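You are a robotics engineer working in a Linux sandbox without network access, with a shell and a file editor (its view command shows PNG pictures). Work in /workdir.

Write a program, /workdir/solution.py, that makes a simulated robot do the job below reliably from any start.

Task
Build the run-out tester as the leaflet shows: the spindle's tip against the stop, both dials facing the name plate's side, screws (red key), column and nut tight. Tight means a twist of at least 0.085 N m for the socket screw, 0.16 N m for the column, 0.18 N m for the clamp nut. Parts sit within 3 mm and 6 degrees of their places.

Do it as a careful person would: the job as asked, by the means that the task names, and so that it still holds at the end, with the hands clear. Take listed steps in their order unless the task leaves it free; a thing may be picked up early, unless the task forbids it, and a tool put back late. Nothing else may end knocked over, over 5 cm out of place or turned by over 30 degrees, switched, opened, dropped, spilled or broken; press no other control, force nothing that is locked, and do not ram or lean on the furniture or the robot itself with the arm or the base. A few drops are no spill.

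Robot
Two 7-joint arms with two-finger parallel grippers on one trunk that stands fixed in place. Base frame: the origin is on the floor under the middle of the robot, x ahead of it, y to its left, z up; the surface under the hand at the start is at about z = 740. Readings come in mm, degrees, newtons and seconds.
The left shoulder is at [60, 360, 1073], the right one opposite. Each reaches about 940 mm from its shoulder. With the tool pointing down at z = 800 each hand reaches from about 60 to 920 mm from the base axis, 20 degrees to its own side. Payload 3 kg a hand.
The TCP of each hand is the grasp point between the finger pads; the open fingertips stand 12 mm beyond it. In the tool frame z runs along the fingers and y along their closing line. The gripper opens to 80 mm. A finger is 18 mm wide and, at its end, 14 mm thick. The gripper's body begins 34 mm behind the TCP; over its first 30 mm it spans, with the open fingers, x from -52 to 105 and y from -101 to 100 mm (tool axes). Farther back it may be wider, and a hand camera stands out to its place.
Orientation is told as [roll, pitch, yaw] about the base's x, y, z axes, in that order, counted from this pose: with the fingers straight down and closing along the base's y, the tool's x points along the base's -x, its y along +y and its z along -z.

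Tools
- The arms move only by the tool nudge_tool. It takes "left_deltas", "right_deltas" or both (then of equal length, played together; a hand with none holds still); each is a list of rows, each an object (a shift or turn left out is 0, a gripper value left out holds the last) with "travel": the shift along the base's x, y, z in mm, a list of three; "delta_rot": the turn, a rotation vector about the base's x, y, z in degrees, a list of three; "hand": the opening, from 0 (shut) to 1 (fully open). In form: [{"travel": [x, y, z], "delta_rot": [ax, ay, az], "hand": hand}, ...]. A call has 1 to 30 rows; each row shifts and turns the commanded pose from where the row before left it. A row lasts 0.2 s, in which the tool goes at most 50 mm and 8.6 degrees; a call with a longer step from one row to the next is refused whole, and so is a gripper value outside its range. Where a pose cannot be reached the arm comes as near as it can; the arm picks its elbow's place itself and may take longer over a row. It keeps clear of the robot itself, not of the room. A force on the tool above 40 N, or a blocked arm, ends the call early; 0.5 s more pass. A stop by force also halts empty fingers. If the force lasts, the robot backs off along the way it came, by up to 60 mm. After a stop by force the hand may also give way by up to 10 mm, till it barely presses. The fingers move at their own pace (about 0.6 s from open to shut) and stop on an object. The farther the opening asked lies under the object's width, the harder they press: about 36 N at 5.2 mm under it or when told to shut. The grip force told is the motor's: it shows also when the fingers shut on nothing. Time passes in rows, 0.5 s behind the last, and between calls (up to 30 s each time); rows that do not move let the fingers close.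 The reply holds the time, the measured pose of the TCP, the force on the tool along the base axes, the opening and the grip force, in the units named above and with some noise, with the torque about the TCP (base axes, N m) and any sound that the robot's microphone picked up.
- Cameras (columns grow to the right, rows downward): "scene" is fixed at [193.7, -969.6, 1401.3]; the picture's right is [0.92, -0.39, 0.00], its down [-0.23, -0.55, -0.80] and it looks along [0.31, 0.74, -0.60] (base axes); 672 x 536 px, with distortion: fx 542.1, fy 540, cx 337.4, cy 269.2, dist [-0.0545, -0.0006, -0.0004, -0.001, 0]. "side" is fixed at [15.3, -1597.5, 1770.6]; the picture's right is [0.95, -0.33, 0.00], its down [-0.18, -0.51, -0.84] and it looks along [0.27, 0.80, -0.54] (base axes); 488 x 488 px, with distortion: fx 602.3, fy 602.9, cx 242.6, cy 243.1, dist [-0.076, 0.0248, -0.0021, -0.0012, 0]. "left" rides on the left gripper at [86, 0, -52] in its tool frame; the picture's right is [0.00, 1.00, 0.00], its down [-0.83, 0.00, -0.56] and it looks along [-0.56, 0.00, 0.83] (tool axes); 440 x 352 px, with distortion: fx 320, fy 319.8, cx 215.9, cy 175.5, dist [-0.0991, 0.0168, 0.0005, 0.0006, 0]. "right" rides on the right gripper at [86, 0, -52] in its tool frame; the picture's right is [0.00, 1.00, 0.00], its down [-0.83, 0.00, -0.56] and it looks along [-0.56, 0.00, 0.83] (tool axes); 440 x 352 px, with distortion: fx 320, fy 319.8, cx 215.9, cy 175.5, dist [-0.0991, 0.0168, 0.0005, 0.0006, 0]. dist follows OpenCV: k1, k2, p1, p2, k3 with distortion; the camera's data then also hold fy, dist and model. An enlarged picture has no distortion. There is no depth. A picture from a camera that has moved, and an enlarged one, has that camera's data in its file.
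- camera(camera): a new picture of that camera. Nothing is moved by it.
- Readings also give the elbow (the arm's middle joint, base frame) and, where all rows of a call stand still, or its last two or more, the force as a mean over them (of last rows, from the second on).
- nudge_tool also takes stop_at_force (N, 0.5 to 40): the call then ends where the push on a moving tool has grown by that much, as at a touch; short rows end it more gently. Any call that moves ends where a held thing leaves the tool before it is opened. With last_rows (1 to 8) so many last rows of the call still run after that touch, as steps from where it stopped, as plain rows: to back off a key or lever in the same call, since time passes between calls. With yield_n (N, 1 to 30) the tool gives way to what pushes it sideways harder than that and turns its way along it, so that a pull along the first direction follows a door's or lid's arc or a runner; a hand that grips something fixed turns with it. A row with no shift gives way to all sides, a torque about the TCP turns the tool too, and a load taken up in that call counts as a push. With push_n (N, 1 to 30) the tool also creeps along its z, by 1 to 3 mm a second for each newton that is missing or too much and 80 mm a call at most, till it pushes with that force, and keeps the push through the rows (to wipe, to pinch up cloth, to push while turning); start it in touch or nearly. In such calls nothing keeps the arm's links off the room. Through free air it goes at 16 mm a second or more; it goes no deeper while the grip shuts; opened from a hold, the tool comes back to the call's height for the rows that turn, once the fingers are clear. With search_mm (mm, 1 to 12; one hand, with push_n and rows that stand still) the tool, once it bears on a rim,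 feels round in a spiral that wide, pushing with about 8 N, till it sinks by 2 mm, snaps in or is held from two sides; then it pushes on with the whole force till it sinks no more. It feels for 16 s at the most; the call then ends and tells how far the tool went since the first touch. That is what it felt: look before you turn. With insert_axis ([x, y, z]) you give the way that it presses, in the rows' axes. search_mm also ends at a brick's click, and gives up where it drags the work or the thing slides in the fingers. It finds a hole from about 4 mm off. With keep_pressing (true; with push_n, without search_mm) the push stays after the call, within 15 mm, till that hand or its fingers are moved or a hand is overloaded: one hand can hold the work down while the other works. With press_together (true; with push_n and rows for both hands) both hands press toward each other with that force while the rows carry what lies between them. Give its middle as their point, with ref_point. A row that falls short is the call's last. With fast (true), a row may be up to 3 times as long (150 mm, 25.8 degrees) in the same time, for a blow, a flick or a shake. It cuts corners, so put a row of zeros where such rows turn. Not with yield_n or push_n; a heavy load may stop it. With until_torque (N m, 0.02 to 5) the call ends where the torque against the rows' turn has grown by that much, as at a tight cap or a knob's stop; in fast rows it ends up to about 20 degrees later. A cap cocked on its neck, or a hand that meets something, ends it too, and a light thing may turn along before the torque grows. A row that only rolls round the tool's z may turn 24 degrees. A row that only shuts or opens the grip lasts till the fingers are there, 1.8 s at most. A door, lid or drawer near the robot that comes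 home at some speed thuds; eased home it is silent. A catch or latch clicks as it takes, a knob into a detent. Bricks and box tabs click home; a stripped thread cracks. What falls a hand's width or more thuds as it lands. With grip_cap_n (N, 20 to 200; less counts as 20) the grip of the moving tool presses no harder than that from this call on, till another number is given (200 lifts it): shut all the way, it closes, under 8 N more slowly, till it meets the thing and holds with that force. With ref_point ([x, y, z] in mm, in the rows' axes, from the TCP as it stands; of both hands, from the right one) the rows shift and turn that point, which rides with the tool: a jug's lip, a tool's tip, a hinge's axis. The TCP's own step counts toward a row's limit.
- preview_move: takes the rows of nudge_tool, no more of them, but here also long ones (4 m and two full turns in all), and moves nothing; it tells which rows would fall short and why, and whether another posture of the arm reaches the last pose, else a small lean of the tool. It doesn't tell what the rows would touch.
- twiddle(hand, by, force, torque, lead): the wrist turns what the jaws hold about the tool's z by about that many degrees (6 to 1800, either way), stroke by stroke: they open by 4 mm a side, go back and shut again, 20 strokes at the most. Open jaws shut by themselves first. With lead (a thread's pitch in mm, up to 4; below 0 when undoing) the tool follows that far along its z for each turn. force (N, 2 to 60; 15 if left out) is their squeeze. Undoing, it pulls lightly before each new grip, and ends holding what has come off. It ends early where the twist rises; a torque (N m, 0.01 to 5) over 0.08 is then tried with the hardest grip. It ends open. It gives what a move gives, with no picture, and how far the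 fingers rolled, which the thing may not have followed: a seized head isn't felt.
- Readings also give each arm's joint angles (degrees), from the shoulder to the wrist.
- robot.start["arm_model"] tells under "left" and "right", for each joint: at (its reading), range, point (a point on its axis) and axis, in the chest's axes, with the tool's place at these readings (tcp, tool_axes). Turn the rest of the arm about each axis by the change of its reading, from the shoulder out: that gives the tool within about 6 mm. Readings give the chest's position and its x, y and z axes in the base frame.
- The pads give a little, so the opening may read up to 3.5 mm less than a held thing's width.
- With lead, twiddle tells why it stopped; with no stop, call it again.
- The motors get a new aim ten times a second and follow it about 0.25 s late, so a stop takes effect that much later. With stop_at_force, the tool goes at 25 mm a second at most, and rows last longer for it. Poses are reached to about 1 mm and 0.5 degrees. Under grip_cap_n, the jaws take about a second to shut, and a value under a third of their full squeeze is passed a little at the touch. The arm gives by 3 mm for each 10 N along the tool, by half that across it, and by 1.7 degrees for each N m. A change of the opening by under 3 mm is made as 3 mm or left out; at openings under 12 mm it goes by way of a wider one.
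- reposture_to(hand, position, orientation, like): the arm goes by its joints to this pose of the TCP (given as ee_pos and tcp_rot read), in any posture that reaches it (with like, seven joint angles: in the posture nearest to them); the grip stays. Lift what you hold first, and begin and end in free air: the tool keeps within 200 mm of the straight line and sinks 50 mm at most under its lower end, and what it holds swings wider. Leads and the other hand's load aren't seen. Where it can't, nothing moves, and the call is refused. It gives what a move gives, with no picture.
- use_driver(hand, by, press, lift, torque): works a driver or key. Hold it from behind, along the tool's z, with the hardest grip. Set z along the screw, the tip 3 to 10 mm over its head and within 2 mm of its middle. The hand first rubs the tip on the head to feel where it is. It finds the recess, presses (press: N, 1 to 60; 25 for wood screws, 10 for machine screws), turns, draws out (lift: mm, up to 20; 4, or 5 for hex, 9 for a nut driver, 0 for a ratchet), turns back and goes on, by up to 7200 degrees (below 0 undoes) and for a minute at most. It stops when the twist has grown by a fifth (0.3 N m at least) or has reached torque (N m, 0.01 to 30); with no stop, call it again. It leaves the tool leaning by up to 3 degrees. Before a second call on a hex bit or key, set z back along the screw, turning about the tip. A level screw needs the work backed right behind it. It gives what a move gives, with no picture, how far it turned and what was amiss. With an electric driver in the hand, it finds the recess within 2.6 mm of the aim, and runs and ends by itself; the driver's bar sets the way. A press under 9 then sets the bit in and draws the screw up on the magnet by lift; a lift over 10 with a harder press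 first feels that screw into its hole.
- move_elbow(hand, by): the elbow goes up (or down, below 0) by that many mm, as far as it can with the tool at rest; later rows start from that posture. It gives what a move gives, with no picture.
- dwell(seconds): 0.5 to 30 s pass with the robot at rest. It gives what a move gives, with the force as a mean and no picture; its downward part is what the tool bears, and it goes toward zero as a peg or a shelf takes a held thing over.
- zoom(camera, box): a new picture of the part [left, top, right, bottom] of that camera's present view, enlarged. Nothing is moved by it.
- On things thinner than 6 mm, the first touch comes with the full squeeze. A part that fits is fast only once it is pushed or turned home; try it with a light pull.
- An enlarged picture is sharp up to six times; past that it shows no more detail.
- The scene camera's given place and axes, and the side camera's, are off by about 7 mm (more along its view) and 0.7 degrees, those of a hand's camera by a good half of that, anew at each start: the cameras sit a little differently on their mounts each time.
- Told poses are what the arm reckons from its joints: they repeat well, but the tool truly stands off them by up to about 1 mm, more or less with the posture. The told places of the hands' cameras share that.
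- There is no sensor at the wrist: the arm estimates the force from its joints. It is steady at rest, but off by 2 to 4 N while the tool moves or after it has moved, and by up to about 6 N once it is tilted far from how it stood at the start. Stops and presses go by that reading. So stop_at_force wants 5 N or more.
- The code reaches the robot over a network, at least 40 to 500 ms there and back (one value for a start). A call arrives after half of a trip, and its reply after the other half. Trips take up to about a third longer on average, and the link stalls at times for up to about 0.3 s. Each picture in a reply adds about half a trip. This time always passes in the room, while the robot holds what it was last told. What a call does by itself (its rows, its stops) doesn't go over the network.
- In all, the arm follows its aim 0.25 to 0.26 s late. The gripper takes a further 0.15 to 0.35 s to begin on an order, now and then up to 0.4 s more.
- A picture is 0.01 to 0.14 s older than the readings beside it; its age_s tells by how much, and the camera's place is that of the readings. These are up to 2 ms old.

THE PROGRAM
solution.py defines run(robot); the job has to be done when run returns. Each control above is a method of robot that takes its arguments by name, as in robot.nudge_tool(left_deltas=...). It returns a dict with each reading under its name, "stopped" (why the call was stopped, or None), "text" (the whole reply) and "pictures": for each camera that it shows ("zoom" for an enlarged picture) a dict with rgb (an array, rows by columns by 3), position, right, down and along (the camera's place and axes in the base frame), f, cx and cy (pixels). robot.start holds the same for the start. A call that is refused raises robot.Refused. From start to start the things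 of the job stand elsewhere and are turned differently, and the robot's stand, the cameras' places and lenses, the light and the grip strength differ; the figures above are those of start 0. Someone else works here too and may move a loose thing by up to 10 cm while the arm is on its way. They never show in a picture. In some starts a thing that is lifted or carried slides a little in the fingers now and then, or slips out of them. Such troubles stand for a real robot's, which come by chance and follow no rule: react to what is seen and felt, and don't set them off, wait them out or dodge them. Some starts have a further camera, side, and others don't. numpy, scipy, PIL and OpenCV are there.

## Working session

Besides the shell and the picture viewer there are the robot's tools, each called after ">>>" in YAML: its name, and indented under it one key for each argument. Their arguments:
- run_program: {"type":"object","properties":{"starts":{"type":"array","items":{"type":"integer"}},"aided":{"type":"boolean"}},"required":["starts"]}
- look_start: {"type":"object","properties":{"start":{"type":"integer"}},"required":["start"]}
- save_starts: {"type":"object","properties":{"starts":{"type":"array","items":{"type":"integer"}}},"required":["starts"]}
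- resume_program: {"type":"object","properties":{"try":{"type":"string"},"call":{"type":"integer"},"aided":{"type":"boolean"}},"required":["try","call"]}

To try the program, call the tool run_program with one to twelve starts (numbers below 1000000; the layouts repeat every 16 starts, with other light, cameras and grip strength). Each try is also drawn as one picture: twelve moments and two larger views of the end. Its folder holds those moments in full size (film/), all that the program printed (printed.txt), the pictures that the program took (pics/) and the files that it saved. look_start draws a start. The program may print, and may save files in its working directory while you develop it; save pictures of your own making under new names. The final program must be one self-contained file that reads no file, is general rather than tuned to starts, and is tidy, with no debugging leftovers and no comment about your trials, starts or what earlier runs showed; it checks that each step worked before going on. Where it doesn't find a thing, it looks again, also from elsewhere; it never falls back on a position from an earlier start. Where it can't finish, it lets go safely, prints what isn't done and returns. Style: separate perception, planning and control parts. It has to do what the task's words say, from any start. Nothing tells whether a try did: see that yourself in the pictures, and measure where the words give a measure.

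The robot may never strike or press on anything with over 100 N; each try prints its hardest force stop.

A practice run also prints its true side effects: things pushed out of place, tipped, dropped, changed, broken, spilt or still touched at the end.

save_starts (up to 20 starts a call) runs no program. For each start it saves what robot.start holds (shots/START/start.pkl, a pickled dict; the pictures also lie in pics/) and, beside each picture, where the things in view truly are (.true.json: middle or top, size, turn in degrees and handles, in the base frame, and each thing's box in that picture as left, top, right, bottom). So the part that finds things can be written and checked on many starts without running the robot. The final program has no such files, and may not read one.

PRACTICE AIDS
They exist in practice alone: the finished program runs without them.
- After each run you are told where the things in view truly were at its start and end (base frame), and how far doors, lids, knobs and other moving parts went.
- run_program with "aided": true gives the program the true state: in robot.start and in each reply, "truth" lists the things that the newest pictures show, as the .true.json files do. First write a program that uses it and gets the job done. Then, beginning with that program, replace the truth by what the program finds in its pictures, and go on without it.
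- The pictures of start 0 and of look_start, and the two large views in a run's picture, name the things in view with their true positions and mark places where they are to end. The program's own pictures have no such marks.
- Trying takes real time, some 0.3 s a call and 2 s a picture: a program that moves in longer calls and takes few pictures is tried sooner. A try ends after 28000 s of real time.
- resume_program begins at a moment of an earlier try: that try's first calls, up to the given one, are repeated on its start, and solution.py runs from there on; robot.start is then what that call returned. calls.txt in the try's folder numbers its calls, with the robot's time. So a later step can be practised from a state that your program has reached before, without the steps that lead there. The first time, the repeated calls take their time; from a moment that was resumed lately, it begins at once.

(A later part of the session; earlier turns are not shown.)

```bash
cd /workdir && paste <(sort /tmp/old.txt) <(sort /tmp/new.txt | sed 's/.*\(base\|far\)/ =>/') | cut -c1-150; grep -c settle_lying src/40_search.py
```

```text
16 125 end stop far Z 0.93 d1 1s	 => Z 0.94 d1 1s
16 154 spindle base Z 0.25 d1 2s | Z 0.65 d2 2s	 => Z 0.53 d1 2s | Z 0.67 d2 2s
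16 208 spindle far Z 0.76 d1 2s	 => Z 0.94 d1 2s
16 235 socket s base Z 0.85 d1 1s	 => Z 0.87 d1 2s
16 286 socket s far Z 0.94 d1 1s	 => Z 0.93 d1 1s
16 310 spindle base Z 0.65 d2 2s	 => Z 0.64 d2 2s
16 340 spindle far Z 0.72 d7 1s	 => Z 0.98 d3 2s
16 369 dial base Z 0.99 d1 2s	 => Z 0.99 d1 3s
16 400 dial far Z 1.11 d1 2s	 => Z 1.11 d1 3s
16 425 clamp nu base Z 1.08 d1 1s	 => Z 1.08 d1 1s
16 521 clamp nu far Z 0.69 d1 1s | W 0.28 d1 1s	 => Z 0.69 d1 1s | W 0.28 d1 1s
16 95 end stop base Z 0.69 d1 1s	 => Z 0.88 d1 1s
17 144 clamp nu far Z 0.97 d1 1s	 => Z 0.99 d1 1s
17 170 column base Z 0.77 d2 1s	 => Z 0.78 d2 2s
17 206 column far Z 0.99 d1 1s	 => Z 1.02 d1 1s
17 232 vee bloc base Z 1.16 d1 3s	 => Z 1.16 d1 3s
17 270 vee bloc far Z 0.80 d0 2s	 => Z 0.80 d0 3s
17 317 socket s base Z 1.16 d0 1s	 => Z 1.22 d1 1s
17 374 socket s far Z 0.90 d1 1s	 => Z 0.90 d1 1s
17 398 guide ro base Z 0.93 d14 1s	 => Z 0.97 d24 1s
17 426 socket s base Z 1.19 d1 1s	 => Z 1.21 d1 2s
17 478 socket s far Z 0.98 d1 1s	 => Z 0.98 d1 1s
17 503 dial base Z 0.63 d3 3s	 => Z 1.03 d1 3s
17 92 clamp nu base Z 1.18 d1 1s	 => Z 1.16 d1 1s
18 121 socket s far Z 0.93 d1 1s | W 0.64 d1 1s	 => Z 0.89 d1 1s | W 0.65 d0 2s
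18 146 dial base Z 0.90 d1 2s	 => Z 0.91 d1 2s
18 199 dial far Z 0.85 d1 2s	 => Z 0.85 d1 2s
18 227 clamp nu base Z 1.08 d1 1s	 => Z 1.08 d1 1s
18 379 column base Z 0.34 d2 1s | Z 0.69 d1 1s	 => Z 0.69 d1 1s | Z 0.71 d1 2s
18 90 socket s base Z 1.15 d0 1s	 => Z 1.17 d0 1s
19 145 clamp nu base Z 1.09 d1 1s	 => Z 1.11 d1 1s
19 181 clamp nu far Z 0.64 d2 1s	 => Z 0.64 d2 1s
19 204 dial base Z 0.68 d23 5s	 => Z 0.89 d2 5s
19 245 dial far Z 0.96 d2 2s	 => Z 0.96 d2 3s
19 270 vee bloc base Z 1.31 d1 2s	 => Z 1.31 d1 3s
19 301 vee bloc far Z 1.28 d1 2s	 => Z 1.28 d1 2s
19 398 sleeve base Z 1.00 d1 1s	 => Z 1.02 d1 1s
19 454 sleeve far Z 0.87 d3 1s	 => Z 0.93 d3 1s
19 502 washer base Z 1.42 d1 1s	 => Z 1.46 d1 1s
21 161 socket s base Z 1.30 d1 1s	 => Z 1.31 d1 1s
21 315 sleeve base Z 0.98 d1 1s	 => Z 0.98 d1 1s
21 347 sleeve far Z 1.06 d1 1s	 => Z 1.06 d1 1s
21 373 dial base Z 1.07 d1 3s	 => Z 1.07 d1 4s
21 425 dial far Z 1.13 d1 2s	 => Z 1.14 d1 2s
23 123 socket s base Z 1.39 d1 1s	 => Z 1.40 d1 2s
23 175 socket s far Z 0.98 d2 1s	 => Z 0.98 d2 1s
23 223 socket s base Z 1.25 d1 1s	 => Z 1.25 d1 2s
23 275 socket s far Z 0.80 d2 1s	 => Z 0.87 d2 1s
23 373 spindle base Z 0.00 d99 2s | Z 0.00 d99 1s | W 0.35 d3 2s	 => Z 0.46 d1 2s | Z 0.00 d99 2s | W 0.51 d1 3s
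23 408 washer base Z 1.51 d1 1s	 => Z 1.51 d1 1s
23 440 washer far Z 1.47 d2 1s	 => Z 1.47 d2 1s
23 488 sleeve base Z 0.93 d1 1s	 => Z 0.93 d1 1s
23 68 dial base Z 1.01 d1 4s	 => Z 1.01 d1 4s
23 98 dial far Z 1.00 d2 3s	 => Z 1.00 d2 3s
2
```

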